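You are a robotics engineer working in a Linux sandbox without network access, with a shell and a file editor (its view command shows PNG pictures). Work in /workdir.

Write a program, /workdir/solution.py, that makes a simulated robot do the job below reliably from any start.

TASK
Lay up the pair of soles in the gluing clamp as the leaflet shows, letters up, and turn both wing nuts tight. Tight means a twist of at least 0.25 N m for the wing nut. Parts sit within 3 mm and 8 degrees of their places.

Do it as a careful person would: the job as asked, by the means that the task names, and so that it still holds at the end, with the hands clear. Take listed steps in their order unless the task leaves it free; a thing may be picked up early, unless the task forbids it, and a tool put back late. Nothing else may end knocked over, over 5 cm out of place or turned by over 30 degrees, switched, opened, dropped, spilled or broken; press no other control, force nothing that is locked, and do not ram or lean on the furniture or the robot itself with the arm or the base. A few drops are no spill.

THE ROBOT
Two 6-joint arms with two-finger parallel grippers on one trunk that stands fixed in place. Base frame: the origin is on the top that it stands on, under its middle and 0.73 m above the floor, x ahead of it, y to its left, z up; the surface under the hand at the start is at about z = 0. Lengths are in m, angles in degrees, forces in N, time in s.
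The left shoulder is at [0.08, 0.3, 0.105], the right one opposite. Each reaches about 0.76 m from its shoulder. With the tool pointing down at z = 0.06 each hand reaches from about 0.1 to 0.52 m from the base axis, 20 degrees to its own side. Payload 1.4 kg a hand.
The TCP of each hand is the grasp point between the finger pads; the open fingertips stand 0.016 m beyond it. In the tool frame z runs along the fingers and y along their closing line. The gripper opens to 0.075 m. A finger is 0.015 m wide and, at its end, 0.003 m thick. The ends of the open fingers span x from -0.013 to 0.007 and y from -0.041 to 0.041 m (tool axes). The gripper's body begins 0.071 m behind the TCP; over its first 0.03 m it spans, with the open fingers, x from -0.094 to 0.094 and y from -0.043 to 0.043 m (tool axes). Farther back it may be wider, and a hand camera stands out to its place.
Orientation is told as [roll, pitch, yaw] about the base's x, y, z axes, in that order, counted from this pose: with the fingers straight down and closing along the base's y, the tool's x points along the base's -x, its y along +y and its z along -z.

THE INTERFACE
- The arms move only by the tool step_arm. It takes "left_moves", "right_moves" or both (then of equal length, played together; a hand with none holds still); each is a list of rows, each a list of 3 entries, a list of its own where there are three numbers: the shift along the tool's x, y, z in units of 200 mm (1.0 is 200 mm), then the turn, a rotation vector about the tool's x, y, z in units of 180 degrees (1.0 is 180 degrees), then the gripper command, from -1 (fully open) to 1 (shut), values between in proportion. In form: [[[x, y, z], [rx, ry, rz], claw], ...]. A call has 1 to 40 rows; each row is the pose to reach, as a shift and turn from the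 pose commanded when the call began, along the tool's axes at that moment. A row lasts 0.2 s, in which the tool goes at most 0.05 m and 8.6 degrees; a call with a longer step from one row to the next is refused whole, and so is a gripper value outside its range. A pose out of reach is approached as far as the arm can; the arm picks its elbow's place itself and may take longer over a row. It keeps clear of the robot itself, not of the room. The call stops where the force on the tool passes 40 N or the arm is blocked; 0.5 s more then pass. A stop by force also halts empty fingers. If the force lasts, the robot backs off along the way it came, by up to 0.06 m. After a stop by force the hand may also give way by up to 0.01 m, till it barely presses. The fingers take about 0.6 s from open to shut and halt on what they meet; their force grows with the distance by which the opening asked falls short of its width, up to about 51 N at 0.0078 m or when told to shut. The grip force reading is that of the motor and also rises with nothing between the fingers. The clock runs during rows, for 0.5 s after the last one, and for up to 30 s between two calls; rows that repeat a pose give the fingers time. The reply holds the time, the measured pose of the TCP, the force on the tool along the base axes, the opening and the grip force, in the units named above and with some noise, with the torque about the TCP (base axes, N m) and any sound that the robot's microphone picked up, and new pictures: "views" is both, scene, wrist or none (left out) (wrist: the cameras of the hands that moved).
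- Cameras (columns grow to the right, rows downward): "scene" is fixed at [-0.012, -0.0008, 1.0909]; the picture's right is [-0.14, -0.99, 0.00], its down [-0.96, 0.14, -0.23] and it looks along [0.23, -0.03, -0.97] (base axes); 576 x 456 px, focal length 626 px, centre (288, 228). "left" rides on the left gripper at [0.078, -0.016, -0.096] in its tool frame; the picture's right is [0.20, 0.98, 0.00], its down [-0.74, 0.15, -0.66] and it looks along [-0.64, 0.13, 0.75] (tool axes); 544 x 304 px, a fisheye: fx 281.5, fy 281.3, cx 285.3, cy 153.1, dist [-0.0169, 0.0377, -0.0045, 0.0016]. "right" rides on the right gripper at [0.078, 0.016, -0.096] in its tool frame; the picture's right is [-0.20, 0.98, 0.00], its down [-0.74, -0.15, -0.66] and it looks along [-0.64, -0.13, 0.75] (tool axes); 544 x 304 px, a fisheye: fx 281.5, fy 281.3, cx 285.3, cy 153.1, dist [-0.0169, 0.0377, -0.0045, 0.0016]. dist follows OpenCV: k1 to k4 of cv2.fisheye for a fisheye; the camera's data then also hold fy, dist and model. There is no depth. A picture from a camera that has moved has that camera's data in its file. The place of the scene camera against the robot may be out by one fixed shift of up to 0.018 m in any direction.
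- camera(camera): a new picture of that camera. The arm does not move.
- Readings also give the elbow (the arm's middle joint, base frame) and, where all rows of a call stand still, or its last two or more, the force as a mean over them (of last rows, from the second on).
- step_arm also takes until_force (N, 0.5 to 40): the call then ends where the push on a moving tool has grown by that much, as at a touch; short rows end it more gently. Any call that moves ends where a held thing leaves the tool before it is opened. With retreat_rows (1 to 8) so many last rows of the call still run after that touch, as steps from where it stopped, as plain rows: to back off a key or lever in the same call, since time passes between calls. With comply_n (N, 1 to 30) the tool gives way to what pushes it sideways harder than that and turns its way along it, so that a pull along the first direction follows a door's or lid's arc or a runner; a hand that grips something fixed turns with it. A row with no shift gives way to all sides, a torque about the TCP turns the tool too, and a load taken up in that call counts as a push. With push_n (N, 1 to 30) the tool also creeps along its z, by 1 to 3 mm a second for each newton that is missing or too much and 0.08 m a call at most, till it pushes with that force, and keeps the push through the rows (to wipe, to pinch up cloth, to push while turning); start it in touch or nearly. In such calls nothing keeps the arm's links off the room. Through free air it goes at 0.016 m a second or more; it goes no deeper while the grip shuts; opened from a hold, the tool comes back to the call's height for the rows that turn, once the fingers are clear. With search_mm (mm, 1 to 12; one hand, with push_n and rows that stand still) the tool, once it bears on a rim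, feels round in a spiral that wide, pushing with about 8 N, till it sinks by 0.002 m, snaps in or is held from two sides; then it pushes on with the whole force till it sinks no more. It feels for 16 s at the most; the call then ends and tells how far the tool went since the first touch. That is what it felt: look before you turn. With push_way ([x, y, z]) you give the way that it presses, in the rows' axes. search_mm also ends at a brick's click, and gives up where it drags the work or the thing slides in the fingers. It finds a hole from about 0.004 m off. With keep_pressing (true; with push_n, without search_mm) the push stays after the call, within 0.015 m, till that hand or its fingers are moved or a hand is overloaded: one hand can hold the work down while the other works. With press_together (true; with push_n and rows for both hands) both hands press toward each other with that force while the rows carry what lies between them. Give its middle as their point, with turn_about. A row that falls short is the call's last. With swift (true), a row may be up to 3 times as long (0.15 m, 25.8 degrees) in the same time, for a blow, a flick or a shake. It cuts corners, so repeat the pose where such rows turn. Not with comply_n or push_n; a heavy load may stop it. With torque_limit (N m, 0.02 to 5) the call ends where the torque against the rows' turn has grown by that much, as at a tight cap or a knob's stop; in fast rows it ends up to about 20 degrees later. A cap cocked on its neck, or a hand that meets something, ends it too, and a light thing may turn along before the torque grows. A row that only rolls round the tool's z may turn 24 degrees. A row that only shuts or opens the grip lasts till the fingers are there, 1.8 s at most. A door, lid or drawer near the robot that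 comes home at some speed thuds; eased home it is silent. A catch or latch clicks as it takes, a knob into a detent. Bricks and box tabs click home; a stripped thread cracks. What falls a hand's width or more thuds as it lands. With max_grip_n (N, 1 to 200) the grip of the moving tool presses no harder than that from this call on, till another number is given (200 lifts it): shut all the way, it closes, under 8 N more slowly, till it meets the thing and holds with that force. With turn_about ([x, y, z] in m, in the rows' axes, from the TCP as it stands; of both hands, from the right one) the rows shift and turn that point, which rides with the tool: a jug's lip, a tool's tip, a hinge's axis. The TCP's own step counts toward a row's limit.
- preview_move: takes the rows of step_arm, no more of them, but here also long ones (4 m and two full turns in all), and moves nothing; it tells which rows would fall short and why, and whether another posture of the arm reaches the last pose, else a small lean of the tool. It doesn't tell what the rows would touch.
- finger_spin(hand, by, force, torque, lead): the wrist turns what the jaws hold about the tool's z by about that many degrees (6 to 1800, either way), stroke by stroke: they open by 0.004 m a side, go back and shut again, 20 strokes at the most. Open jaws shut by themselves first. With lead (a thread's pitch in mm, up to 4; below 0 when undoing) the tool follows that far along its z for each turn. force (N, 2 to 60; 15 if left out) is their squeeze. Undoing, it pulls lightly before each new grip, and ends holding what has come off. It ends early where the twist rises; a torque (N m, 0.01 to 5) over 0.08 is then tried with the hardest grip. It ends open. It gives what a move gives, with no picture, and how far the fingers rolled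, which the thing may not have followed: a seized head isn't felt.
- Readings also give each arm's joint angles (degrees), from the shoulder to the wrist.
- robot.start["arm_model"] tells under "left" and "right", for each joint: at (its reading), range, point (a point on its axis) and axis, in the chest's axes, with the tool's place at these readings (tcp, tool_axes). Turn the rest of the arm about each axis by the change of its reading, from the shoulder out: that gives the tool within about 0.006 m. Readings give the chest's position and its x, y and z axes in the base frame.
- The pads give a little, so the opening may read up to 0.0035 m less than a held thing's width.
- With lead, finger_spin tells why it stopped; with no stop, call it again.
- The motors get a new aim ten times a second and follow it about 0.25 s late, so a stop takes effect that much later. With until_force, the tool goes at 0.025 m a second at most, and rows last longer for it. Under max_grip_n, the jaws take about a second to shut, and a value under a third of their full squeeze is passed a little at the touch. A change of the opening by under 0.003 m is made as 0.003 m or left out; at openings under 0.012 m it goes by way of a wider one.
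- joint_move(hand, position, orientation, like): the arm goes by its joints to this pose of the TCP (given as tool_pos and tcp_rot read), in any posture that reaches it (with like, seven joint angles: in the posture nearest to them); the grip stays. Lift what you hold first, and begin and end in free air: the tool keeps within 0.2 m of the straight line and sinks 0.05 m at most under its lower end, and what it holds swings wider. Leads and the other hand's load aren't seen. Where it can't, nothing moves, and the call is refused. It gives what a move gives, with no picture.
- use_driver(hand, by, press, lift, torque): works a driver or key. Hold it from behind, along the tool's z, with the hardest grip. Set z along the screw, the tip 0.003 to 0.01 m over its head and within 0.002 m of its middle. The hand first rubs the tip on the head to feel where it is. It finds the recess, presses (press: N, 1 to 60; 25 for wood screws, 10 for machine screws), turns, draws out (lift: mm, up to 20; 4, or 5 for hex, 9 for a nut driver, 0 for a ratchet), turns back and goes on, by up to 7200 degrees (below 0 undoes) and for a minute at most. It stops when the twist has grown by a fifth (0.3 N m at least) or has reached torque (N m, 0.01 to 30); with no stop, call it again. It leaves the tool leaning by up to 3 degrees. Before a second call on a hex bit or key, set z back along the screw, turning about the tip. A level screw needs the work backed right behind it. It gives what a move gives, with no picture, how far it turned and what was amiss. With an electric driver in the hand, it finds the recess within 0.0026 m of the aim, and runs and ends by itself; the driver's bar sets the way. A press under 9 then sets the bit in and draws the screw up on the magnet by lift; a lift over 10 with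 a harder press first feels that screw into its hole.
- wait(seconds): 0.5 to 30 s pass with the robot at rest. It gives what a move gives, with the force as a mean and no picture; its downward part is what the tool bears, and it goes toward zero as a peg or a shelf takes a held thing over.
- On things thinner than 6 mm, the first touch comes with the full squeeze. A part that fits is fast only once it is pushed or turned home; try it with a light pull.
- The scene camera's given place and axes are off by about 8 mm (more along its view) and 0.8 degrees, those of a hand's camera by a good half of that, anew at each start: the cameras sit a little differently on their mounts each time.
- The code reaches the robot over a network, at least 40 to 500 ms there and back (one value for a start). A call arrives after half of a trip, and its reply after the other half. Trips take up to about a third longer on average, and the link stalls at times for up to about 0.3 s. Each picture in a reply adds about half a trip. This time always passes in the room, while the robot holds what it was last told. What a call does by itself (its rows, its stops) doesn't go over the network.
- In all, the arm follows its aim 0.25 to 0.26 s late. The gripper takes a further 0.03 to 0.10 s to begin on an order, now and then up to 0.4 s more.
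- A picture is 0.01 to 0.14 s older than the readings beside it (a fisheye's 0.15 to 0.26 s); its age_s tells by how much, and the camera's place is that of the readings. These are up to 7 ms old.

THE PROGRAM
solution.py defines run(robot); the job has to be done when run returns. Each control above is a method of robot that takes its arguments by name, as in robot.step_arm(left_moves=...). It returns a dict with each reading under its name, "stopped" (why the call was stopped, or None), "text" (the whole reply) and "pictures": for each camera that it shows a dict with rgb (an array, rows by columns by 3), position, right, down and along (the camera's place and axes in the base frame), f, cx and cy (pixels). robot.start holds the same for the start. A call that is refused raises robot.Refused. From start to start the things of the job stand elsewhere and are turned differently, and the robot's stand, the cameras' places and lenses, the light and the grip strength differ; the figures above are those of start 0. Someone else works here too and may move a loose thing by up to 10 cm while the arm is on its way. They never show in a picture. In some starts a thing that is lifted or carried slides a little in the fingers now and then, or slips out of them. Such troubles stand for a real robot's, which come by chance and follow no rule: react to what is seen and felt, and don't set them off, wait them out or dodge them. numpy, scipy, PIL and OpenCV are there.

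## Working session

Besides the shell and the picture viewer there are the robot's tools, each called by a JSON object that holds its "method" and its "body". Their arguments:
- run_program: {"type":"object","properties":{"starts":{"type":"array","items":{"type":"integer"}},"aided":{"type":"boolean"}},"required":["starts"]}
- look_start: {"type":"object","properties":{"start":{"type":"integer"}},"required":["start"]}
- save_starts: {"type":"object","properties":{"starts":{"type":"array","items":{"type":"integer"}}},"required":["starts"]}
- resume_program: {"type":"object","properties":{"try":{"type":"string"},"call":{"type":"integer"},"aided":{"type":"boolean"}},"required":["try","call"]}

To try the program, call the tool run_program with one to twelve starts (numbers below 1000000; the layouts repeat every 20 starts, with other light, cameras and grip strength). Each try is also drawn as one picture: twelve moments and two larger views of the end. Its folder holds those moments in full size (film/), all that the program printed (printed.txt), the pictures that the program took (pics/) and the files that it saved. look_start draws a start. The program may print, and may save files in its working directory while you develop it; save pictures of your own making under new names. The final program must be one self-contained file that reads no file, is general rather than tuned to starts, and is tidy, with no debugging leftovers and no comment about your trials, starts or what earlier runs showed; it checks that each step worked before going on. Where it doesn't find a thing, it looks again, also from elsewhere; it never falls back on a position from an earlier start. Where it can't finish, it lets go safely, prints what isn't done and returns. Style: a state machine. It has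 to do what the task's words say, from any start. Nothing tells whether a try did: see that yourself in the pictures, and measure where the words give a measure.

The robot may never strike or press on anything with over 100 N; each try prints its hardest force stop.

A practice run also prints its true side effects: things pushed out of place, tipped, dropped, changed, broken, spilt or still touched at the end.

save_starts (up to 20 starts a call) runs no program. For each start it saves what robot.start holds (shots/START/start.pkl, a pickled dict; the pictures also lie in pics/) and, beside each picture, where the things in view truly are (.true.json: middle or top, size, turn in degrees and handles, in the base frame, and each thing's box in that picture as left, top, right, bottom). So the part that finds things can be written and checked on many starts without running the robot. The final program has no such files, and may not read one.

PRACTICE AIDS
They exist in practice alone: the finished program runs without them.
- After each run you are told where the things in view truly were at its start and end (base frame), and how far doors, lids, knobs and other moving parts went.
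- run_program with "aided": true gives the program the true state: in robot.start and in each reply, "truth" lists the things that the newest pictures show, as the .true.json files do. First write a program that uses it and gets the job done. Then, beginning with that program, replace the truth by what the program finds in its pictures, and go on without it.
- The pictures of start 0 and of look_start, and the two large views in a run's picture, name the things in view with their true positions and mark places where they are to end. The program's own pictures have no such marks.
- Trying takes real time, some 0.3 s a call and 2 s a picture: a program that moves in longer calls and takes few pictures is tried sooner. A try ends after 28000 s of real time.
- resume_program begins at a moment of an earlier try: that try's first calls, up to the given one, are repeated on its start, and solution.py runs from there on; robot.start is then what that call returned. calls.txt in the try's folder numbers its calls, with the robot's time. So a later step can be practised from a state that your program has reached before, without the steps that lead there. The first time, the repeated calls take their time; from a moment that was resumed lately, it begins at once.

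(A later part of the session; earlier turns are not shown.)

```bash
cd /workdir; cat src/e_plan.py; tail -40 runs/030_start201/printed.txt; tail -30 runs/030_start201/trace.txt
```

```text
# ---------------------------------------------------------------- planning

def furniture(board):
    """The leaflet's easel behind the board, the camera's pole and the feet of the arms."""
    easel = np.array([(0, 0), (0.2, 0), (0.2, 0.275)]) + (BOARD_SIZE[0] / 2 + 5 * MM, 0)
    solids = [(Prism([easel], -0.24, 0.24, "paper", step=1), board.pose @ turn(0, 90))]
    for middle, radius, high in (((0, 0), 0.055, 0.08), ((0, 0), 0.025, 1.0),
                                 ((0.06, 0.3), 0.05, 0.15), ((0.06, -0.3), 0.05, 0.15)):
        solids.append((Prism([circle(radius, middle)], 0, high, "paper"), np.eye(4)))
    return solids


class Relief:
    """How high things stand at each place of the table."""

    CELL, CORNER, CELLS = 2 * MM, np.array([-0.1, -0.8]), np.array([450, 800])

    def __init__(self, solids):
        heights, far = np.zeros(self.CELLS, np.float32), 50.0
        for prism, pose in solids:
            corners = carry(pose, list(itertools.product(*prism.box.T)))
            low, high = self.cells(corners.min(0)), self.cells(corners.max(0)) + 1
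            cells = np.mgrid[low[0]:high[0], low[1]:high[1]].reshape(2, -1).T
            eye = np.r_[corners.mean(0)[:2], far]
            rays = np.c_[cells * self.CELL + self.CORNER, np.zeros(len(cells))] - eye
            near, reach, _ = prism.hit(carry(inverse(pose), eye), rays @ pose[:3, :3])
            met = tuple(cells[near].T)
            heights[met] = np.maximum(heights[met], far * (1 - reach))
        self.maps = {0: heights}

    def cells(self, points):
        return np.clip(((points[..., :2] - self.CORNER) / self.CELL + 0.5).astype(int), 0, self.CELLS - 1)

    def under(self, points, margin=0.0):
        """The greatest height within a margin round each point."""
        radius = int(round(margin / self.CELL))
        if radius not in self.maps:
            disc = cv2.getStructuringElement(cv2.MORPH_ELLIPSE, (2 * radius + 1,) * 2)
            self.maps[radius] = cv2.dilate(self.maps[0], disc)
        cells = self.cells(points)
        return self.maps[radius][cells[..., 0], cells[..., 1]]

    def gap(self, poses, points, margin):
        """For each pose, how far the points that it carries stay above everything."""
        points = carry_all(poses, points)
        return (points[..., 2] - self.under(points, margin)).min(1)


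def gripper_points(opening, step):
    """Points on the fingers, the gripper's body, its camera and the wrist, in the tool frame."""
    finger = np.vstack([np.linspace(a, b, int(length(b - a) / step) + 2) for piece in FINGER_PIECES
                        for a, b in itertools.combinations(FINGER[piece], 2)])
    first = np.unique(np.round(finger / step * 1.5), axis=0, return_index=True)[1]
    finger = np.vstack([FINGER, finger[first]]) + [0, opening / 2, 0]
    body = np.mgrid[-0.094:0.094:13j, -0.043:0.043:7j, -0.071:-0.071:1j].reshape(3, -1).T
    upper = np.vstack([np.mgrid[-0.094:0.108:4j, -0.045:0.045:2j, -0.09:-0.13:2j].reshape(3, -1).T,
                       np.mgrid[-0.09:0:2j, -0.045:0.045:2j, -0.18:-0.23:2j].reshape(3, -1).T])
    return np.vstack([finger, finger * [1, -1, 1], body, upper])


class Grasp:
    """The tool's pose in a part's frame, the width that it meets and how awkward it is.

    A final grasp will do for the clamp; a tipping one takes a part on its edge, to set it right.
    """

    def __init__(self, pose, width, cost, final=True, tipping=False):
        self.pose, self.width, self.cost, self.final, self.tipping = pose, width, cost, final, tipping
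        self.opening = width + 10 * MM


def pinch(x, y, height, yaw, pitch):
    """The tool from above, with the lowest corner of its fingertips at a height."""
    return tool_at((x, y, height + 6 * MM * abs(np.sin(pitch * RAD))), yaw, pitch) @ shift(z=-TIP)


def side_grasps(part):
    """Grasps from above, by two opposite sides."""
    flips, pitches = (0, 180), (0, -10, 10, -20, 20, -30, 30)
    if part.kind == "washer":
        return [Grasp(pinch(0, 0, 2 * MM, yaw, pitch), 22 * MM, abs(pitch) / 8)
                for yaw in range(0, 360, 30) for pitch in pitches]
    if part.kind == "bar":
        return [Grasp(pinch(x, 0, 2 * MM, yaw, pitch), 20 * MM, abs(pitch) / 8 + abs(x) * 100, final=x == 0)
                for x in (0, -35 * MM, 35 * MM) for yaw in flips for pitch in pitches]
    if part.kind == "nut":
        return [Grasp(pinch(0, 0, 2.5 * MM, yaw, pitch), 2 * HUB_RADIUS, abs(pitch) / 8, final=pitch == 0)
                for yaw in flips for pitch in pitches]
    # Each place has its x, y, slant and width; the heel and the ball serve where the waist is hemmed in.
    height, waist = 2 * MM, [(-30, 2.6, 4.8, 51), (-24, 3.1, 4.8, 51), (-18, 3.6, 4, 51)]
    if part.kind == "pad":
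        height, waist = 3 * MM, [(-30, 1.5, 2, 55), (-24, 1.5, 2, 55), (-15, 1.3, 1, 55)]
    return [Grasp(pinch(x * MM, y * MM * part.side, height, yaw + slant * part.side, pitch), width * MM,
                  pitch ** 2 / 40 + abs(x + 24) / 12 + yaw / 180 + 10 * spare, final=not spare)
            for spare, places in enumerate((waist, [(-50, 2.3, 3, 50), (33, 0.7, -11, 63)]))
            for x, y, slant, width in places for yaw in flips for pitch in pitches]


def face_grasps(part):
    """Grasps by the upper and the lower face, over either edge."""
    found, thickness = [], THICKNESS[part.kind]
    for x, angle in itertools.product((0, -22 * MM, 22 * MM) if part.long else (0,), (-90, 90)):
        frame = shift(x, 0, thickness / 2) @ turn(0, angle)
        points = carry(inverse(frame), part.points)
        height = max(points[np.abs(points[:, 0]) < 6 * MM, 2].max() - 12 * MM, 0)
        found += [Grasp(frame @ pinch(0, 0, height, yaw, pitch) @ shift(x=MM), thickness + MM,
                        abs(pitch) / 8 + abs(x) * 100, final=False, tipping=True)
                  for yaw in (0, 180) for pitch in (0, -15, 15)]
    return found


class Leg:
    """One carry: which hand takes the part how, where it lets go, and how the part then rests."""

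    def __init__(self, hand, grasp, target, rest=None):
        self.hand, self.grasp, self.target = hand, grasp, target
        self.final = rest is None
        self.rest = target if self.final else rest


class Planner:
    """Finds the fewest and easiest carries that bring a part to one of its goal poses."""

    LEG, SPARE, LIFT, DRAW = 12.0, 2.5, 20 * MM, 30 * MM

    def __init__(self, options, estimate, board, part):
        self.options, self.filter, self.board, self.part = list(options), estimate, board, part
        self.relief = Relief(estimate.solids([part]))

    def costs(self, poses, moves, margins, step, allowed=True):
        """For each option and pose of the part: the cost of holding it there and through the moves."""
        table, shapes = np.full((len(self.options), len(poses)), np.inf), {}
        for row, (hand, grasp), wanted in zip(table, self.options, np.broadcast_to(allowed, table.shape)):
            if grasp.opening not in shapes:
                shapes[grasp.opening] = gripper_points(grasp.opening, step)
            tools = poses[wanted] @ grasp.pose
            room = np.min([hand.room(tools)] + [hand.room(move @ tools) for move in moves], axis=0)
            able = np.flatnonzero(room > self.SPARE)
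            cost = grasp.cost / 2 + 0.4 * np.maximum(9 - room[able], 0)
            for margin, price in margins:
                cost += np.where(self.relief.gap(tools[able], shapes[grasp.opening], margin) < 0.5 * MM, price, 0)
            row[np.flatnonzero(wanted)[able]] = cost
        return table

    def spots(self):
        """Poses of the part on free, firm places of the board."""
        grid = [BOARD_SIZE[axis] * np.linspace(-0.44, 0.44, count) for axis, count in enumerate((13, 31))]
        places = list(itertools.product(*grid)) + [(BATTEN_X.mean(), y) for y in BATTEN_Y]
        turns = np.array([turn(2, yaw) for yaw in range(0, 360, 30)])
        poses = (np.array([self.board.pose @ shift(*place) for place in places])[:, None] @ turns).reshape(-1, 4, 4)
        ground, things = Relief(self.board.solids()), Relief(self.filter.solids([self.part, self.board]))
        feet = [(x * np.ptp(BATTEN_X) / 2, y * 6 * MM, 0) for x in (1, -1) for y in (1, -1)]
        bridged = (ground.under(carry_all(poses, feet)).min(1) > BOARD_Z + 3 * MM) & self.part.long
        points = carry_all(poses, self.part.points)
        poses[:, 2, 3] = ground.under(points, 8 * MM).max(1)
        around = points + 0.1 * (points - poses[:, None, :3, 3])
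        firm = bridged | (ground.under(around).min(1) > np.maximum(poses[:, 2, 3] - MM, BOARD_Z / 2))
        return poses[firm & (things.under(points, 14 * MM).max(1) == 0)]

    def plan(self, pose, goals, entry, holder=None):
        """The legs from a pose to a goal, or None; `entry` lists the moves needed at the goal.

        With a holder, a pair of hand and grasp, the part is already in that hand.
        """
        tight, lift = [(0, np.inf), (2 * MM, 8), (4 * MM, 1.5), (8 * MM, 1)], [shift(z=self.LIFT)]
        if holder is None:
            first = self.costs(pose[None], lift, tight, 4 * MM)[:, 0]
        else:
            first = np.r_[0, np.full(len(self.options), np.inf)]
            self.options.insert(0, holder)
        final, tipping = np.array([(grasp.final, grasp.tipping) for _, grasp in self.options]).T[..., None]
        last = self.costs(goals, entry, tight, 4 * MM, final)
        total = first + last.min(1)
        row = total.argmin()
        best, least = [Leg(*self.options[row], goals[last[row].argmin()])], total[row]
        rests = self.spots() if least > self.LEG else []
        if len(rests):
            loose = [(10 * MM, np.inf)]
            take = self.costs(rests, lift, loose, 14 * MM, ~tipping)
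            put, releases = take.copy(), np.tile(np.eye(4), (len(take), 1, 1))
            for row in np.flatnonzero(tipping[:, 0] & np.isfinite(first)):
                way, only = np.sign(self.options[row][1].pose[1, 2]), np.arange(len(take))[:, None] == row
                releases[row] = tipped(self.part, way)
                put[row] = np.max([self.costs(rests @ shift(y=-way * drawn) @ releases[row], lift, loose, 14 * MM, only)[row]
                                   for drawn in (0, self.DRAW)], axis=0)
            detour = 6 * (length(rests[:, :3, 3] - pose[:3, 3]) + length(rests[:, :3, 3] - goals[0, :3, 3]))
            trail, reached = [], first
            for _ in range(3):
                arrive = reached[:, None] + put + detour + self.LEG
                onward = arrive.min(0) + take
                trail.append((arrive.argmin(0), onward.argmin(1)))
                reached = onward.min(1)
                total = reached + last.min(1)
                row = total.argmin()
                if total[row] < least:
                    best, least = [Leg(*self.options[row], goals[last[row].argmin()])], total[row]
                    for carriers, spots in trail[::-1]:
                        rest, row = rests[spots[row]], carriers[spots[row]]
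                        best.insert(0, Leg(*self.options[row], rest @ releases[row], rest))
        return best if np.isfinite(least) else None


def tipped(part, way):
    """A part that leans on its edge toward +y or -y, a little above the ground."""
    edge = shift(y=way * (way * part.points[part.points[:, 2] < 0.5 * MM, 1]).max())
    return above(edge @ turn(0, -way * (30 if part.kind == "nut" else 45)) @ inverse(edge), 5 * MM)


def backed(tool, distance):
    """The tool drawn back along the faces of its fingers, as steeply as they stand."""
    closing = tool[:3, 1]
    return shift(*distance * unit(np.array([0, 0, 1]) - closing[2] * closing)) @ tool


def within_reach(hand, pose, points, relief, margin, floor):
    """The pose, leant outward as far as the reach needs and raised to keep its gap above things."""
    bearing = unit(hand.posture(pose)[:2])
    leans = np.array([nudged(pose, np.r_[0, 0, 0, lean * bearing[1], -lean * bearing[0], 0])
                      for lean in np.arange(0, 50, 2.0)])
    lowest = carry_all(leans, points)[..., 2].min(1)
    leans[:, 2, 3] += np.maximum(np.maximum(8 * MM - relief.gap(leans, points, margin), floor - lowest), 0)
    able = np.flatnonzero(hand.room(leans) > 1.5)
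    return leans[able[0]] if len(able) else None


def route(hand, start, end, points, relief, floor=0.0):
    """Poses that lead up from the start, across above everything and down to the end, or None.

    The way across may draw the arm in, where that lets it stay lower.
    """
    def across(tuck):
        ends = [hand.posture(start), hand.posture(end)]
        inner = [np.r_[posture[:2] - tuck * unit(posture[:2]), posture[2:]] for posture in ends]
        stops = [ends[0], *inner, ends[1]] if tuck else ends
        return np.array([hand.posed(posture) for first, last in zip(stops, stops[1:]) for posture in np.linspace(
            first, last, int(max(length((last - first)[:2]) / 0.02, np.abs(last - first)[3:].max() / 7)) + 2)])

    ways = [(tuck, across(tuck)) for tuck in (0, 0.04, 0.09)]
    for margin in (24 * MM, 12 * MM, 6 * MM):
        found = []
        for tuck, way in ways:
            rise = np.maximum(12 * MM - relief.gap(way, points, margin), floor - carry_all(way, points)[..., 2].min(1))
            height = (way[:, 2, 3] + np.maximum(rise, 0)).max()
            up, down = ([above(pose, z - pose[2, 3]) for z in np.arange(pose[2, 3] + 0.015, height, 0.015)]
                        for pose in (start, end))
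            level = [above(pose, height - pose[2, 3]) for pose in way]
            poses = [pose if hand.room(pose) > 1.5 else within_reach(hand, pose, points, relief, margin, 0)
                     for pose in up + level + down[::-1]]
            if all(pose is not None for pose in poses):
                found.append((height + 0.7 * tuck, poses + [end]))
        if found:
            return min(found, key=lambda entry: entry[0])[1]
    return None


[72] The right outsole slipped out of the fingers
[160] No way found to carry the right midsole
[165] Not done: right midsole, left footbed, right footbed, left pad, right pad, toe bar, heel bar, toe washer, heel washer, toe nut, heel nut
[135]  fit bed q0.87 n196 d5.4mm 0.4deg
[135]  fit right midsole q0.96 n54 d4.2mm 0.6deg (302.2 251.5 16.7 | yaw -3.0 tilt 0.2)
[137]  fit bed q0.83 n121 d2.1mm 0.1deg
[137]  fit right midsole q0.85 n73 d0.4mm 0.3deg (302.6 251.8 16.5 | yaw -2.8 tilt 0.0)
[142]  fit right midsole q0.41 n44 d0.0mm 0.0deg (302.3 251.6 36.4 | yaw -2.9 tilt 0.1)
[142]  fit right midsole q0.79 n43 d3.0mm 5.7deg (303.7 249.0 37.3 | yaw -8.5 tilt 0.7)
[142] grip width 45.1 inhand (-33.0 -3.0 18.4 | yaw 1.0 tilt 30.6)
[142] carry -> plan
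[142] leg left relay grasp (-33.0 -3.0 18.4 | yaw 1.0 tilt 30.6) to (424.7 161.3 9.4 | yaw -60.8 tilt 0.1)
[144]  fit bed q0.64 n418 d2.4mm 0.8deg
[144]  fit right midsole q0.76 n33 d0.4mm 0.3deg (427.9 161.7 30.0 | yaw -61.2 tilt 0.8)
[146]  fit bed q0.64 n393 d1.4mm 0.2deg
[146]  fit right midsole q0.71 n38 d0.1mm 0.1deg (424.7 162.0 21.7 | yaw -60.8 tilt 0.1)
[146]  fit right midsole q0.70 n40 d0.3mm 0.2deg (424.7 162.2 21.8 | yaw -60.7 tilt 0.2)
[151] set_down -> plan
[151] leg left final grasp (-32.0 -2.4 18.9 | yaw -4.8 tilt 30.0) to (299.7 -174.4 26.7 | yaw -1.0 tilt 0.1)
[153]  fit bed q0.75 n378 d1.5mm 0.5deg
[153]  fit right midsole q1.00 n50 d2.1mm 0.3deg (426.4 162.2 9.7 | yaw -60.6 tilt 0.2)
[155]  fit bed q0.68 n349 d1.5mm 0.2deg
[155]  fit right midsole q0.87 n71 d1.1mm 0.2deg (426.8 161.6 9.6 | yaw -60.7 tilt 0.3)
[160]  fit right midsole q0.46 n37 d2.2mm 3.4deg (426.7 159.2 30.2 | yaw -64.2 tilt 0.3)
[160]  fit right midsole q0.67 n36 d2.7mm 4.8deg (425.6 158.3 29.9 | yaw -65.5 tilt 0.5)
[160] grip width 44.9 inhand (-33.9 -3.5 17.5 | yaw -0.0 tilt 29.8)
[160] carry -> plan
[160] ## No way found to carry the right midsole
[160] plan -> give_up
[163] give_up -> finish
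[165] ## Not done: right midsole, left footbed, right footbed, left pad, right pad, toe bar, heel bar, toe washer, heel washer, toe nut, heel nut
[165] finish -> None
[165] wall 484s clock 311.8 cpu 47
```

```bash
cd /workdir; sed -n 296,390p src/g_job.py; cat src/b_arm.py src/f_rig.py
```

```text
        bearing = np.arctan2(*(place - hand.base)[1::-1]) / RAD
        self.rig.move(hand, [self.hover(hand, hand.pose, max(SKY + TIP - hand.pose[2, 3], 0))], stride=0.015)
        hand.claw = FULL_OPENING
        for back, yaw in ((0.02, 0), (0.04, 60), (0.11, 0), (0.04, -60)):
            pose = flat(*place[:2], SKY + TIP, bearing + yaw) @ shift(x=-back) @ DOWN
            self.go(hand, self.hover(hand, pose, 0), SKY)
            views.append(self.look(hand))
            views[-1].fix(self.board)
            if self.searches == 1 and len(views) % 2 == 0 and self.find(views, [part]):
                return self.plan
        return self.plan if self.find(views, [part], 8) else self.survey

    def choose(self):
        """Take up the leaflet's next step."""
        self.seat = next((seat for seat in self.seats if seat.part is None), None)
        if self.seat is None:
            return self.finish
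        free = [part for part in self.parts if (part.kind, part.side) == (self.seat.kind, self.seat.side)
                and part not in self.laid]
        goal = (self.bed.pose @ self.seat.pose)[:3, 3]
        self.part = min(free, key=lambda part: length(part.pose[:3, 3] - goal) if part.known else np.inf)
        self.options = list(itertools.product(self.hands, side_grasps(self.part) + face_grasps(self.part)))
        self.tries = self.searches = 0
        note("Step:", self.seat.name)
        return self.plan

    def plan(self):
        """Decide on the next carry of the part."""
        self.tries += 1
        held = self.part.parent in self.hands
        if self.tries > self.TRIES + 3 * held:
            return self.give_up
        if not self.part.known:
            note("The", self.part.name, "was not found; looking again")
            return self.survey
        planner = Planner(self.options, self.filter, self.board, self.part)
        holder = None
        if held:
            # A part that will not go into its place is put down and taken anew.
            grasp, final = self.leg.grasp, self.leg.final and self.misses < 2 and self.tries <= self.TRIES
            holder = self.leg.hand, Grasp(inverse(self.part.local), grasp.width, 0, final, grasp.tipping)
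        legs = planner.plan(self.part.pose, self.seat.goals(self.bed), self.seat.entry(self.bed), holder)
        if legs is None:
            note("No way found to carry the", self.part.name)
            return self.give_up if holder else self.survey
        self.leg = legs[0]
        return self.carry if holder else self.approach

    def approach(self):
        """Bring the open hand over the part and find the part exactly."""
        hand, grasp, part = self.leg.hand, self.leg.grasp, self.part
        planned = part.pose
        hand.claw = grasp.opening + 12 * MM
        if not self.go(hand, self.hover(hand, planned @ grasp.pose, 0.055), self.floor(hand, planned)):
            grasp.cost += 4
            self.park(hand)
            return self.plan
        view = self.look(hand)
        if not self.measure_resting(view, part):
            local, part.local = part.local, None
            view.fix(self.board)
            if not self.find([view], [part]):
                part.local = local
                return self.search
        change = between(planned, part.pose)
        if length(change[:3]) > 8 * MM or length(change[3:]) > 7:
            return self.plan
        return self.grip

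    def floor(self, hand, pose):
        """Long ways lead over the height of the studs, wherever the clamp may have been put meanwhile."""
        return SKY - 12 * MM if length((hand.pose - pose)[:2, 3]) > 0.1 else 0.0

    def grip(self):
        """Close on the part, lift it and see how it sits in the fingers."""
        hand, grasp, part, rig = self.leg.hand, self.leg.grasp, self.part, self.rig
        top = carry(part.pose, part.points)[:, 2].max()
        hand.claw = grasp.opening
        tool = part.pose @ grasp.pose
        rig.move(hand, [backed(tool, min(top - carry(tool, (0, 0, TIP))[2] + 7 * MM, Planner.LIFT))], stride=0.012)
        if not self.measure_resting(self.look(hand), part):
            return self.search
        tool = part.pose @ grasp.pose
        rig.move(hand, [backed(tool, 5 * MM)], stride=5 * MM)
        rig.reach(hand, tool, 3 * MM)
        if length((hand.pose - tool)[:3, 3]) < 3.5 * MM:
            rig.jaws(hand, 0, GRIP.get(part.kind, 30))
        if not 0.75 * grasp.width - 2.5 * MM < hand.width < grasp.width + 3.5 * MM:
            note("The fingers did not close well on the", part.name)
            rig.jaws(hand, grasp.opening)
            rig.move(hand, [backed(hand.pose, Planner.LIFT)], stride=0.01)
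            grasp.cost += 4
            return self.search
        seated = inverse(hand.pose) @ part.pose
        seated[1, 3] += (inverse(grasp.pose) - seated)[1, 3]
# ---------------------------------------------------------------- arms

JOINT_LOW = np.array([-148, -88, 2, -88, 2, -118.0])
JOINT_HIGH = np.array([173, 118, 175, 88, 178, 118.0])
UPPER_ARM, FOREARM, WRIST_DROP = 0.264, np.array([0.245, 0, 0.06]), 0.074
FULL_SPAN = UPPER_ARM + length(FOREARM)
WRIST_TO_TCP = np.array([0.044, 0, 0.1663])
DOWN = turn(1, 180)
FULL_OPENING, TIP = 75 * MM, 16 * MM
# One finger's rim in the tool frame, y counted from its gripping face.
FINGER = np.array([(-62.4, 3, -49), (-5.8, 0, 14), (5.4, 0, 16), (6.5, 2.5, 16), (7.2, 7.2, -12.5),
                   (7.2, 25.7, -57), (8, 25.7, -66), (-64, 33, -60)]) * MM
FINGER_PIECES = ([0, 1, 2, 3, 4], [0, 4, 5, 6, 7])
# A hand's entries in the filter: joint offsets, sag under weight, camera mount, joint play.
OFFSETS, SAG, MOUNT, PLAY = slice(0, 6), slice(6, 9), slice(9, 15), slice(15, 21)
PLAY_SIGMA = np.array([0.2, 0.2, 0.25, 0.2, 0.2, 0.2])
HAND_SIGMA = np.r_[[2.0] * 6, [0.2] * 3, [4 * MM] * 3, [0.35] * 3, PLAY_SIGMA]


def tool_at(point, yaw, pitch=0.0, roll=0.0):
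    return shift(*point) @ turn(2, yaw) @ turn(1, pitch) @ turn(0, roll) @ DOWN


class Arm:
    """Kinematics of one arm; side is 1 for the left and -1 for the right."""

    def __init__(self, side):
        self.side = side
        self.base = np.array([0.06, 0.3 * side, 0.105])

    def chain(self, joints):
        """The tool's pose and the point and axis of each joint."""
        links = [(self.base, 2, -self.side, 0), ((0.02, 0, 0), 1, 1, 0), ((0, 0, UPPER_ARM), 1, 1, 90),
                 (FOREARM, 1, 1, 90), ((0, 0, -WRIST_DROP), 0, self.side, 90), ((0, 0, 0), 2, self.side, 0)]
        pose, points, axes = np.eye(4), [], []
        for angle, (offset, axis, sense, zero) in zip(joints, links):
            pose = pose @ shift(*offset) @ turn(axis, sense * (angle - zero))
            points.append(pose[:3, 3])
            axes.append(sense * pose[:3, axis])
        return pose @ DOWN @ shift(*WRIST_TO_TCP), np.array(points), np.array(axes)

    def posture(self, poses):
        """The wrist's place, and the tool's pitch, roll and spin against the arm's plane."""
        wrist = poses[..., :3, 3] - poses[..., :3, :3] @ WRIST_TO_TCP - self.base
        out = unit(wrist[..., :2])[..., None]
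        axes = poses[..., :3, :3] * np.diag(DOWN)[:3]
        ahead = out[..., 0, :] * axes[..., 0, :] + out[..., 1, :] * axes[..., 1, :]
        aside = out[..., 0, :] * axes[..., 1, :] - out[..., 1, :] * axes[..., 0, :]
        angles = [np.arctan2(ahead[..., 2], axes[..., 2, 2]), np.arcsin(np.clip(-aside[..., 2], -1, 1)),
                  np.arctan2(aside[..., 0], aside[..., 1])]
        return np.concatenate([wrist, np.stack(angles, axis=-1) / RAD], axis=-1)

    def posed(self, posture):
        """The tool's pose in a posture."""
        bearing = np.arctan2(posture[1], posture[0]) / RAD
        return (flat(*(self.base + posture[:3]), bearing) @ turn(1, posture[3]) @ turn(0, posture[4])
                @ turn(2, posture[5]) @ DOWN @ shift(*WRIST_TO_TCP))

    def solve(self, poses, longest=FULL_SPAN):
        """Joint angles for tool poses, and by how much the arm falls short of its longest span."""
        x, y, z, pitch, roll, spin = np.moveaxis(self.posture(poses), -1, 0)
        out = np.hypot(x, y) - 0.02 + WRIST_DROP * np.sin(pitch * RAD)
        up = z + WRIST_DROP * np.cos(pitch * RAD)
        span, fore = np.minimum(np.hypot(out, up), longest), length(FOREARM)
        rise = np.arccos(np.clip((UPPER_ARM ** 2 + span ** 2 - fore ** 2) / (2 * UPPER_ARM * span), -1, 1))
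        bend = np.arccos(np.clip((span ** 2 - UPPER_ARM ** 2 - fore ** 2) / (2 * UPPER_ARM * fore), -1, 1))
        shoulder = (np.arctan2(out, up) - rise) / RAD
        elbow = (bend + np.arctan2(FOREARM[2], FOREARM[0])) / RAD
        joints = [-self.side * np.arctan2(y, x) / RAD, shoulder, elbow, pitch - shoulder - elbow + 180,
                  90 + self.side * roll, self.side * spin]
        return np.stack(joints, axis=-1), longest - np.hypot(out, up)

    def loads(self, joints):
        """Rough torque of the arm's own weight at each joint, sorted by the SAG entries."""
        pose, points, axes = self.chain(joints)
        masses = [(1.2, (points[1] + points[2]) / 2, 2), (1.0, (points[2] + points[3]) / 2, 3),
                  (0.6, points[3], 4), (1.1, carry(pose, (-0.044, 0, -0.125)), 6)]
        table = np.zeros((6, 3))
        for joint, column in ((1, 0), (2, 1), (3, 2), (4, 2)):
            lever = sum(mass * (point - points[joint]) for mass, point, carriers in masses if joint < carriers)
            table[joint, column] = 9.8 * (lever[0] * axes[joint][1] - lever[1] * axes[joint][0])
        return table


class Hand(Arm):
    """An arm with its estimated errors, which turn readings into true poses and back."""

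    known = True

    def __init__(self, side, start):
        super().__init__(side)
        self.name = "left" if side > 0 else "right"
        self.errors = np.zeros(len(HAND_SIGMA))
        self.slot = self.held = self.gain = None
        self.read(start)
        self.aim, self.claw = self.reading, self.width
        picture = start["pictures"][self.name]
        camera = shift(*picture["position"])
        camera[:3, :3] = Rotation.from_matrix(np.c_[picture["right"], picture["down"], picture["along"]]).as_matrix()
        self.mount = inverse(self.reading) @ camera

    def read(self, reply):
        self.reading = self.chain(np.delete(reply[self.name + "_joint angles"], 2))[0]
        self.reading[:3, 3] = reply[self.name + "_tool_pos"]
        self.joints = self.solve(self.reading)[0]
        self.width = reply[self.name + "_width"]
        self.force = np.array(reply.get(self.name + "_mean force", reply[self.name + "_contact_force"]))
        self.torque = np.array(reply[self.name + "_torque"])

    def error_at(self, joints):
        return self.errors[OFFSETS] + self.loads(joints) @ self.errors[SAG] + self.errors[PLAY]

    def pose_at(self, joints):
        return self.chain(joints + self.error_at(joints))[0]

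    @property
    def pose(self):
        return self.pose_at(self.joints)

    def camera_at(self, joints):
        return self.pose_at(joints) @ nudged(self.mount, self.errors[MOUNT])

    def joints_for(self, pose):
        """The readings at which the tool truly has this pose, or comes nearest to it."""
        joints = self.solve(pose, FULL_SPAN - 3 * MM)[0]
        return np.clip(joints - self.error_at(joints - self.errors[OFFSETS]), JOINT_LOW + 0.5, JOINT_HIGH - 0.5)

    def room(self, poses):
        """Degrees left to the nearest joint limit at true poses; 1.5 mm of reach count as one."""
        joints, spare = self.solve(poses, FULL_SPAN - 3 * MM)
        joints = joints - self.errors[OFFSETS]
        return np.minimum(np.minimum(joints - JOINT_LOW, JOINT_HIGH - joints).min(-1), spare / (1.5 * MM))

    def motion(self, size):
        """The tool's world twist for each entry of the filter's state."""
        _, points, axes = self.chain(self.joints + self.error_at(self.joints))
        screws = np.vstack([np.cross(points, axes).T, axes.T]) * RAD
        columns = np.zeros((6, size))
        own = columns[:, self.slot]
        own[:, OFFSETS] = own[:, PLAY] = screws
        own[:, SAG] = screws @ self.loads(self.joints)
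        return columns

    def camera_motion(self, size):
        columns = self.motion(size)
        columns[:, self.slot][:, MOUNT] = twists(self.pose[:3, :3], self.camera_at(self.joints)[:3, 3])
        return columns


# ---------------------------------------------------------------- motion

def line(start, end, stride, swing):
    """Poses from start (left out) to end in even steps."""
    step = between(start, end)
    count = int(max(1, np.ceil(length(step[:3]) / stride), np.ceil(length(step[3:]) / swing)))
    return [nudged(start, step * (k + 1) / count) for k in range(count)]


class Rig:
    """Moves the hands to true poses and keeps the filter up with the readings."""

    def __init__(self, robot, hands, estimate):
        self.robot, self.hands, self.filter = robot, hands, estimate
        self.stopped = None

    def play(self, hand, steps, **options):
        """One call of rows, given as poses in the tool's frame. Tells whether it ran to its end."""
        claw = float(np.clip(1 - 2 * hand.claw / FULL_OPENING, -1, 1))
        last, steps = steps[-1], [between(np.eye(4), step) for step in steps]
        rows = [[(step[:3] / 0.2).tolist(), (step[3:] / 180).tolist(), claw] for step in steps]
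        reply = self.robot.step_arm(**{hand.name + "_moves": rows}, **options)
        for each in self.hands:
            before = each.joints
            each.read(reply)
            if np.abs(each.joints - before).max() > 0.3:
                self.filter.travelled(each, each.joints - before)
        self.stopped = reply["stopped"]
        # The joints hunt round their aim, so only a part of a small miss is taken for real.
        miss = between(hand.reading, hand.aim @ last)
        known = not self.stopped and "push_n" not in options
        hand.aim = nudged(hand.reading, known * miss * min(0.7, 1.5 * MM / (length(miss[:3]) + 1e-9)))
        return not self.stopped

    def move(self, hand, poses, stride=0.03, swing=8.0, **options):
        """Lead the tool through true poses, unless one of them is well out of reach."""
        if hand.room(np.array(poses)).min() < -10:
            return False
        aims = [hand.aim]
        for pose in poses:
            aims += line(aims[-1], hand.chain(hand.joints_for(pose))[0], stride, swing)
        aims.append(aims[-1])
        return all(self.play(hand, [inverse(aims[first]) @ aim for aim in aims[first + 1:first + 41]], **options)
                   for first in range(0, len(aims) - 1, 40))

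    def reach(self, hand, pose, stride):
        """Move to a nearby pose, and once more if the tool has ended clearly off it."""
        self.move(hand, [pose], stride)
        if length((hand.pose - pose)[:3, 3]) > 1.8 * MM:
            self.move(hand, [pose], stride)

    def press(self, hand, force, rows, **options):
        """Let the tool creep straight down till it pushes with a force."""
        return self.play(hand, [np.eye(4)] * rows, push_n=force, push_way=(-hand.pose[2, :3]).tolist(), **options)

    def jaws(self, hand, opening, force=200):
        hand.claw = min(opening, FULL_OPENING)
        self.play(hand, [np.eye(4)] * 2, max_grip_n=force)

    def recall(self, hand, joints):
        """Reckon with other readings of a hand, to work through an earlier view."""
        self.filter.travelled(hand, joints - hand.joints)
        hand.joints = joints

    def look(self, hand):
        return View(hand, self.robot.camera(camera=hand.name)["pictures"][hand.name])
```

```bash
cd /workdir; cat dev/xp.py; cat dev/rp.py; cat dev/tplan.py; sed -n 1,200p runs/030_start201/trace.txt | grep -n -v " fit " | tail -50
```

```text
import os; os.environ['OMP_NUM_THREADS']=os.environ['OPENBLAS_NUM_THREADS']='1'
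import sys; sys.path.insert(0,'/workdir/dev')
from truth import *
cv2.setNumThreads(1)
import sol,time,traceback,glob
class Stream:
    def __init__(s,name): s.name,s.n,s.f=name,0,None
    def append(s,x):
        s.f=s.f or open(s.name,'wb');pickle.dump(x,s.f);s.f.flush();s.n+=1
    def extend(s,xs): [s.append(x) for x in xs]
    def __len__(s): return s.n
def unstream(name):
    out=[]
    with open(name,'rb') as f:
        try:
            while 1: out.append(pickle.load(f))
        except (EOFError,pickle.UnpicklingError): pass
    return out[0] if len(out)==1 and isinstance(out[0],list) else out
LOG=Stream('log.pkl');FITS=Stream('fits.pkl');CLOCK=[0]
TR=[]
def tprint(*a):
    if not TR: TR.append(open('trace.txt','w'))
    print('[%d]'%(len(LOG)-1),*a,flush=True,file=TR[0])
def _note(*a):
    a=[('%.2f'%x if isinstance(x,float) else x) for x in a]
    tprint('##',*a)
    if a[0]!='Step:' and a[0][0].isupper(): print('[%d]'%(len(LOG)-1),*a)
sol.note=_note
class Rec:
    def __init__(s,r): s.r=r; s.start=r.start; s.Refused=r.Refused
    def __getattr__(s,n):
        def f(**k):
            t=time.time();o=getattr(s.r,n)(**k);o['wall']=(t,time.time());LOG.append((n,k,o));CLOCK[0]=o.get('clock',CLOCK[0])
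            if o.get('stopped'): tprint('STOP',o['stopped'])
            elif 'out of reach' in o['text'] or 'would meet' in o['text']: tprint('TEXT',o['text'].split('\n')[-1])
            if 'sound' in o: tprint('SOUND',o['sound'])
            return o
        return f
def snapshot(job):
    F=job.filter
    return dict(errors=[h.errors.copy() for h in job.hands],joints=[h.joints.copy() for h in job.hands],width=[h.width for h in job.hands],gain=[h.gain for h in job.hands],cov=F.covariance.astype(np.float32),
      bodies=[(None if b.parent is None else 'bed' if b.parent is job.bed else b.parent.name,None if b.local is None else b.local.copy()) for b in F.bodies],
      seats=[None if s.part is None else job.parts.index(s.part) for s in job.seats],reading=[h.reading.copy() for h in job.hands],claw=[h.claw for h in job.hands])
def restore(j,snap):
    F=j.filter
    for i,(h,e,q,w,g) in enumerate(zip(j.hands,snap['errors'],snap['joints'],snap['width'],snap['gain'])):
        h.errors,h.joints,h.width,h.gain,h.held=e.copy(),q,w,g,None
        if 'reading' in snap: h.reading,h.claw=snap['reading'][i],snap['claw'][i];h.aim=h.reading
    par={None:None,'bed':j.bed,'board':j.board,'left':j.hands[0],'right':j.hands[1]}
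    for b,(p,l) in zip(F.bodies,snap['bodies']):
        b.parent,b.local=par[p],l;b.prisms=build(b.kind,b.side)
        if b.parent in j.hands:
            b.parent.held=b
            if b.kind in FOAM: b.prisms=build(b.kind,b.side,min(1,b.parent.width/.051))
    F.covariance=snap['cov'].astype(float);F.covariance+=1e-12*np.eye(F.size)
    for st,i in zip(j.seats,snap['seats']): st.part=None if i is None else j.parts[i]
    if j.board.local is not None: F.furniture=furniture(j.board)
STEPS={}
def instrument(job):
    F=job.filter;obs=F.observe
    def observe(view,bodies,needed=.5):
        snap=snapshot(job);b=bodies[0];p0=b.pose;c0=view.camera;view.edges=None
        q=obs(view,bodies,needed);d=between(inverse(c0)@p0,inverse(view.camera)@b.pose)
        if view.anchor is not None or getattr(job,'now','')=='survey':
            if q>.55 and view.anchor is not None and job.now!='survey': tprint('   cand',b.name,'q%.2f'%q,fmt(b.pose))
            return q
        FITS.append(dict(call=len(LOG)-1,hand=view.hand.name,bodies=[F.bodies.index(x) for x in bodies],q=q,before=snap,after=snapshot(job)))
        t='%s q%.2f n%d d%.1fmm %.1fdeg'%(b.name,q,0 if view.edges is None else len(view.edges.points),length(d[:3])*1e3,length(d[3:]))
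        if b is not job.bed:
            if job.seat and b.parent is not None and job.bed.known and length((job.bed.pose@job.seat.pose-b.pose)[:2,3])<.03: t+=' seat'+fmt(inverse(job.bed.pose@job.seat.pose)@b.pose)
            else: t+=' '+fmt(b.pose)
        tprint(' fit',t);return q
    F.observe=observe
    def run(state=None):
        state=state or job.survey;t0=time.time()
        job.leg=job.leg or Leg(job.hands[0],None,None)
        while state is not None:
            name=job.now=state.__name__
            if name=='choose': STEPS[len(LOG)-1]=snapshot(job);tprint('t=%.0f wall %.0f'%(CLOCK[0],time.time()-t0))
            state=state()
            if name=='survey' and job.bed.known: tprint('survey: bed',fmt(job.bed.pose),'board',fmt(job.board.pose),*['\n     %s %s'%(p.name,fmt(p.pose) if p.known else 'LOST') for p in job.parts if p not in job.laid])
            if name=='plan' and job.leg and state.__name__ in('approach','carry'):
                l=job.leg;tprint('leg',l.hand.name,'final' if l.final else 'relay','grasp',fmt(l.grasp.pose@DOWN),'to',fmt(l.target))
            elif name=='grip': tprint('grip width %.1f'%(job.leg.hand.width*1e3),'inhand',job.part.parent in job.hands and fmt(inverse(job.part.local)@DOWN))
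            elif (name,state and state.__name__) not in(('approach','grip'),('choose','plan'),('carry','insert'),('carry','set_down'),('insert','check'),('check','choose')): tprint(name,'->',state and state.__name__)
        tprint('wall %.0fs'%(time.time()-t0),'clock',CLOCK[0],'cpu %.0f'%time.process_time())
    job.run=run
def save(): pickle.dump(STEPS,open('steps.pkl','wb'))
def aided_survey(job,truth):
    B=bodies_of(truth);free=list(job.filter.bodies);F=job.filter
    for b,p in B:
        m=[x for x in free if (x.kind,x.side)==(b.kind,b.side)][0];free.remove(m)
        F.put(m,None,p,doubt(1,.2,.05,.5) if m in(job.bed,job.board) else doubt(3,.3,.2,2))
    F.furniture=furniture(job.board)
    for h in job.hands:
        for x,y,yaw,pitch in ((.39,.30,0,-8),(.24,.32,0,0),(.24,.14,-20,0),(.38,.14,-20,-15),(.26,.10,-90,0))+(((.24,.48,10,0),(.38,.46,10,-12)) if h.side<0 else ()):
            T=tool_at((x,y*h.side,.135),yaw*h.side,pitch)
            job.go(h,job.hover(h,T,0));v=job.look(h);F.observe_fingers(v)
    return job.choose
class Dummy:
    def __init__(s,start): s.start=start
def main(robot,patch=None,resume=None):
    r=Rec(robot);state=None
    if resume:
        d=glob.glob('/workdir/runs/%s*'%resume[0])[0];start=unstream(d+'/log.pkl')[0][2]
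        job=Job(Dummy(start));job.rig.robot=r;restore(job,pickle.load(open(d+'/steps.pkl','rb'))[resume[1]])
        LOG.append(('start',{},start));LOG.extend([('old',{},{})]*resume[1]);state=job.choose
    else: LOG.append(('start',{},r.start));job=Job(r)
    instrument(job)
    try:
        if patch: patch(job,r)
        job.run(state)
    except Exception: traceback.print_exc()
    finally: save()

def mid(robot,name,call,body):
    """resume in the middle of a step, from the snapshot of the fit at that call"""
    r=Rec(robot);d=glob.glob('/workdir/runs/%s*'%name)[0];L=unstream(d+'/log.pkl');start=L[0][2]
    job=Job(Dummy(start));job.rig.robot=r;restore(job,[f for f in unstream(d+'/fits.pkl') if f['call']==call][-1]['after'])
    LOG.append(('start',{},start));LOG.extend([('old',{},{})]*call);del L
    instrument(job);job.now='mid'
    job.seat=next((s for s in job.seats if s.part is None),None)
    try: body(job,r)
    except Exception: traceback.print_exc()
    finally: save()

def drops(prob,kinds=None,near=.15,again=0.):
    """practice only: let parts fall during a carry, to have fallen parts to recover"""
    def patch(job,r):
        rng=np.random.default_rng(int(r.start['pictures']['left']['rgb'].sum()));done=set();real=Rec.__getattr__(r,'step_arm')
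        def step_arm(**k):
            hand=job.leg.hand;key=hand.name+'_moves'
            if job.now=='carry' and hand.held is not None and key in k and len(k[key])>=7 and job.seat not in done and (kinds is None or job.part.kind in kinds):
                rows=k[key];P=np.array([(hand.pose@nudged(np.eye(4),np.r_[np.array(x[0])*.2,np.array(x[1])*180])@job.part.local)[:3,3] for x in rows])
                ok=[i for i in range(2,len(rows)-1) if length((P[i-1]-job.bed.pose[:3,3])[:2])<near]
                if ok:
                    if rng.random()>=again: done.add(job.seat)
                    if rng.random()<prob:
                        i=int(rng.choice(ok));w=min(1,max(-1,1-2*(hand.width+.012)/.075))
                        rows=[[a,b,w if n>=i else c] for n,(a,b,c) in enumerate(rows[:i+2])]
                        real(**{**k,key:rows});o=real(**{key:[[[0,0,0],[0,0,0],1]]*2})
                        tprint('DROP',job.part.name,'at bed',np.round(carry(inverse(job.bed.pose),P[i-1])*1e3))
                        o=dict(o);o['stopped']='the held thing left the tool';return o
            return real(**k)
        r.step_arm=step_arm
    return patch
from truth import *
from replay import crop,wire,sheet
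import glob
from xp import restore,unstream
class Dummy:
    def __init__(s,start): s.start=start
class Run:
    def __init__(s,name):
        s.dir=glob.glob('/workdir/runs/%s*'%name)[0]
        s.L=unstream(s.dir+'/log.pkl');s.FITS=unstream(s.dir+'/fits.pkl')
        s.job=Job(Dummy(s.L[0][2]))
    def restore(s,snap): restore(s.job,snap)
    def view(s,call,when='after',k=-1):
        f=[f for f in s.FITS if f['call']==call][k];s.restore(f[when]);s.f=f
        h=s.job.hands[f['hand']=='right'];return View(h,s.L[call][2]['pictures'][h.name])
    def calls(s): return sorted({f['call'] for f in s.FITS})
def topview(v,frame,z,lo,hi,res=.0004,gain=1.5):
    xs=np.arange(hi[0],lo[0],-res);ys=np.arange(hi[1],lo[1],-res);G=np.stack([*np.meshgrid(xs,ys,indexing='ij'),np.full((len(xs),len(ys)),z)],-1)
    im=pick_up(v.image,v.project(v.camera,carry(frame,G)))
    im=np.clip(im*gain,0,255).astype(np.uint8)
    for x in np.arange(np.ceil(lo[0]*100),hi[0]*100): 
        r=int((hi[0]-x/100)/res);cv2.line(im,(0,r),(6,r),(255,255,0));cv2.putText(im,'%d'%(x*10),(8,r+3),0,.3,(255,255,0))
    for y in np.arange(np.ceil(lo[1]*100),hi[1]*100):
        c=int((hi[1]-y/100)/res);cv2.line(im,(c,0),(c,6),(255,255,0))
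        if y%2==0: cv2.putText(im,'%d'%(y*10),(c-10,16),0,.3,(255,255,0))
    return im
def overlay(r,call,scale=2):
    v=r.view(call);es=[]
    for f in [f for f in r.FITS if f['call']==call]:
        B=[r.job.filter.bodies[i] for i in f['bodies']]
        if any(b.local is None for b in B): continue
        e=body_edges(v,B,r.job.filter.solids(B))
        if len(e.points)==0: continue
        e.match(3);o,w=e.nearest(np.zeros(len(e.points)),1);e.fits=(w>0)&(abs(o)<1);es.append(e)
    return draw(v,es,scale)
def calls(r,a,b):
    for i in range(a,min(b+1,len(r.L))):
        n,k,o=r.L[i]
        if n=='step_arm':
            h='right' if 'right_moves' in k else 'left';m=k[h+'_moves']
            print(i,h[0],len(m),np.round(np.array(m[-1][0])*200,1),np.round(np.array(m[-1][1])*180,1),'%.2f'%m[-1][2],{a:b for a,b in k.items() if 'moves' not in a and a!='push_way'},'p',np.array(o[h+'_tool_pos'])*1000,'F',o[h+'_contact_force'],'T',o[h+'_torque'],'w',o[h+'_width'],o[h+'_grip_force'],o['stopped'] or '')
        else: print(i,n)
from truth import *
import time
start=pickle.load(open('/workdir/shots/0/start.pkl','rb'))
def test(s,verbose=False):
    H=[Hand(1,start),Hand(-1,start)];B=bodies_of(layout(s));F=Filter(H,[b for b,_ in B])
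    for b,p in B:F.put(b,None,p,[1e-3]*6)
    g=lambda k:[b for b,_ in B if b.kind==k]
    bed,board=g('bed')[0],g('board')[0];F.furniture=furniture(board);used=[];out=[];t0=time.time()
    for seat in seats():
        part=[b for b in g(seat.kind) if b.side==seat.side and b not in used][0];used.append(part)
        P=Planner([(h,g) for h in H for g in grasps(part)],F,board,part);goals=seat.goals(bed);P.cost=0;legs=P.plan(part.pose,goals,seat.entry(bed))
        if legs is None: out.append(seat.kind[:3]+':NONE');part.local=goals[0];continue
        txt='';pose=part.pose
        for l in legs:
            pts=np.vstack([gripper_points(l.grasp.width,.008),carry(inverse(l.grasp.pose),part.points)])
            r=route(l.hand,shift(z=.02)@pose@l.grasp.pose,shift(z=seat.rise if l.final else .02)@l.target@l.grasp.pose,pts,P.relief)
            txt+=l.hand.name[0].upper()+'%d'%round(tilt(l.target@l.grasp.pose@DOWN))+('!' if r is None else '')
            if verbose: print(seat.name,l.hand.name,fmt(pose@l.grasp.pose@DOWN),'->',fmt(l.target@l.grasp.pose@DOWN),'grasp',fmt(l.grasp.pose@DOWN),r and '%.0f %.0f'%(max(p[2,3] for p in r)*1000,max(tilt(p@DOWN) for p in r)))
            pose=l.rest
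        out.append(seat.kind[:3]+':'+txt);part.local=pose
    print(s,' '.join(out),'%.0fs'%(time.time()-t0),flush=True)
if __name__=='__main__':
    if len(sys.argv)>1: test(int(sys.argv[1]),True)
    else:
        for s in range(20): test(s)
4:     left midsole (294.7 -295.0 17.0 | yaw 0.9 tilt 0.3) 
5:     right midsole (300.4 253.9 16.8 | yaw -2.7 tilt 0.3) 
6:     left footbed (302.0 153.2 17.8 | yaw -3.1 tilt 0.2) 
7:     right footbed (293.0 -392.3 17.1 | yaw 1.1 tilt 0.1) 
8:     left pad (464.9 269.1 9.2 | yaw -64.0 tilt 0.2) 
9:     right pad (478.1 -443.4 9.9 | yaw 6.1 tilt 0.0) 
10:     bar (488.1 -18.8 9.5 | yaw 89.7 tilt 0.2) 
11:     bar (486.1 -227.1 9.8 | yaw -90.9 tilt 0.3) 
12:     washer (438.7 -88.5 9.6 | yaw -104.7 tilt 0.0) 
13:     washer (402.6 77.6 9.8 | yaw -170.2 tilt 0.0) 
14:     nut (410.6 -136.9 17.9 | yaw 177.9 tilt 89.0) 
15:     nut (439.7 -3.2 9.8 | yaw -90.0 tilt 0.1)
16:[34] survey -> choose
17:[34] t=65 wall 258
18:[34] ## Step: left outsole
19:[34] leg right final grasp (-24.0 3.1 18.0 | yaw 4.8 tilt 0.0) to (300.6 -68.9 18.1 | yaw -0.8 tilt 0.1)
25:[43] grip width 50.6 inhand (-24.8 2.8 18.8 | yaw 5.2 tilt 0.8)
34:[61] t=134 wall 320
35:[61] ## Step: right outsole
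36:[61] leg right final grasp (-24.0 -3.1 18.0 | yaw -4.8 tilt 0.0) to (298.3 -173.5 18.3 | yaw -1.1 tilt 0.1)
42:[70] grip width 50.4 inhand (-23.5 -2.2 19.8 | yaw -6.0 tilt 1.2)
43:[72] DROP right outsole at bed [-17. -55.  74.]
44:[72] carry -> dropped
45:[72] ## The right outsole slipped out of the fingers
46:[74] dropped -> search
49:[79]    cand right outsole q0.98 (296.9 -175.2 18.2 | yaw -3.0 tilt 0.1)
50:[79]    cand right outsole q1.00 (298.0 -174.7 17.8 | yaw -3.0 tilt 0.2)
51:[79] search -> plan
52:[79] leg right final grasp (-30.0 -2.6 18.0 | yaw -4.8 tilt 0.0) to (298.3 -174.5 18.3 | yaw -1.2 tilt 0.1)
58:[88] grip width 49.1 inhand (-30.3 -2.2 18.9 | yaw -6.0 tilt 1.0)
67:[106] t=211 wall 391
68:[106] ## Step: left midsole
69:[106] leg right final grasp (-24.0 3.1 18.0 | yaw 4.8 tilt 0.0) to (300.4 -71.3 26.6 | yaw -1.1 tilt 0.1)
75:[115] grip width 47.1 inhand (-24.9 2.3 19.1 | yaw 5.7 tilt 0.7)
84:[132] t=249 wall 430
85:[132] ## Step: right midsole
86:[132] leg left final grasp (-32.0 -2.4 18.9 | yaw -4.8 tilt 30.0) to (299.5 -174.8 26.7 | yaw -1.0 tilt 0.1)
93:[142] grip width 45.1 inhand (-33.0 -3.0 18.4 | yaw 1.0 tilt 30.6)
94:[142] carry -> plan
95:[142] leg left relay grasp (-33.0 -3.0 18.4 | yaw 1.0 tilt 30.6) to (424.7 161.3 9.4 | yaw -60.8 tilt 0.1)
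101:[151] set_down -> plan
102:[151] leg left final grasp (-32.0 -2.4 18.9 | yaw -4.8 tilt 30.0) to (299.7 -174.4 26.7 | yaw -1.0 tilt 0.1)
109:[160] grip width 44.9 inhand (-33.9 -3.5 17.5 | yaw -0.0 tilt 29.8)
110:[160] carry -> plan
111:[160] ## No way found to carry the right midsole
112:[160] plan -> give_up
113:[163] give_up -> finish
114:[165] ## Not done: right midsole, left footbed, right footbed, left pad, right pad, toe bar, heel bar, toe washer, heel washer, toe nut, heel nut
115:[165] finish -> None
116:[165] wall 484s clock 311.8 cpu 47
```

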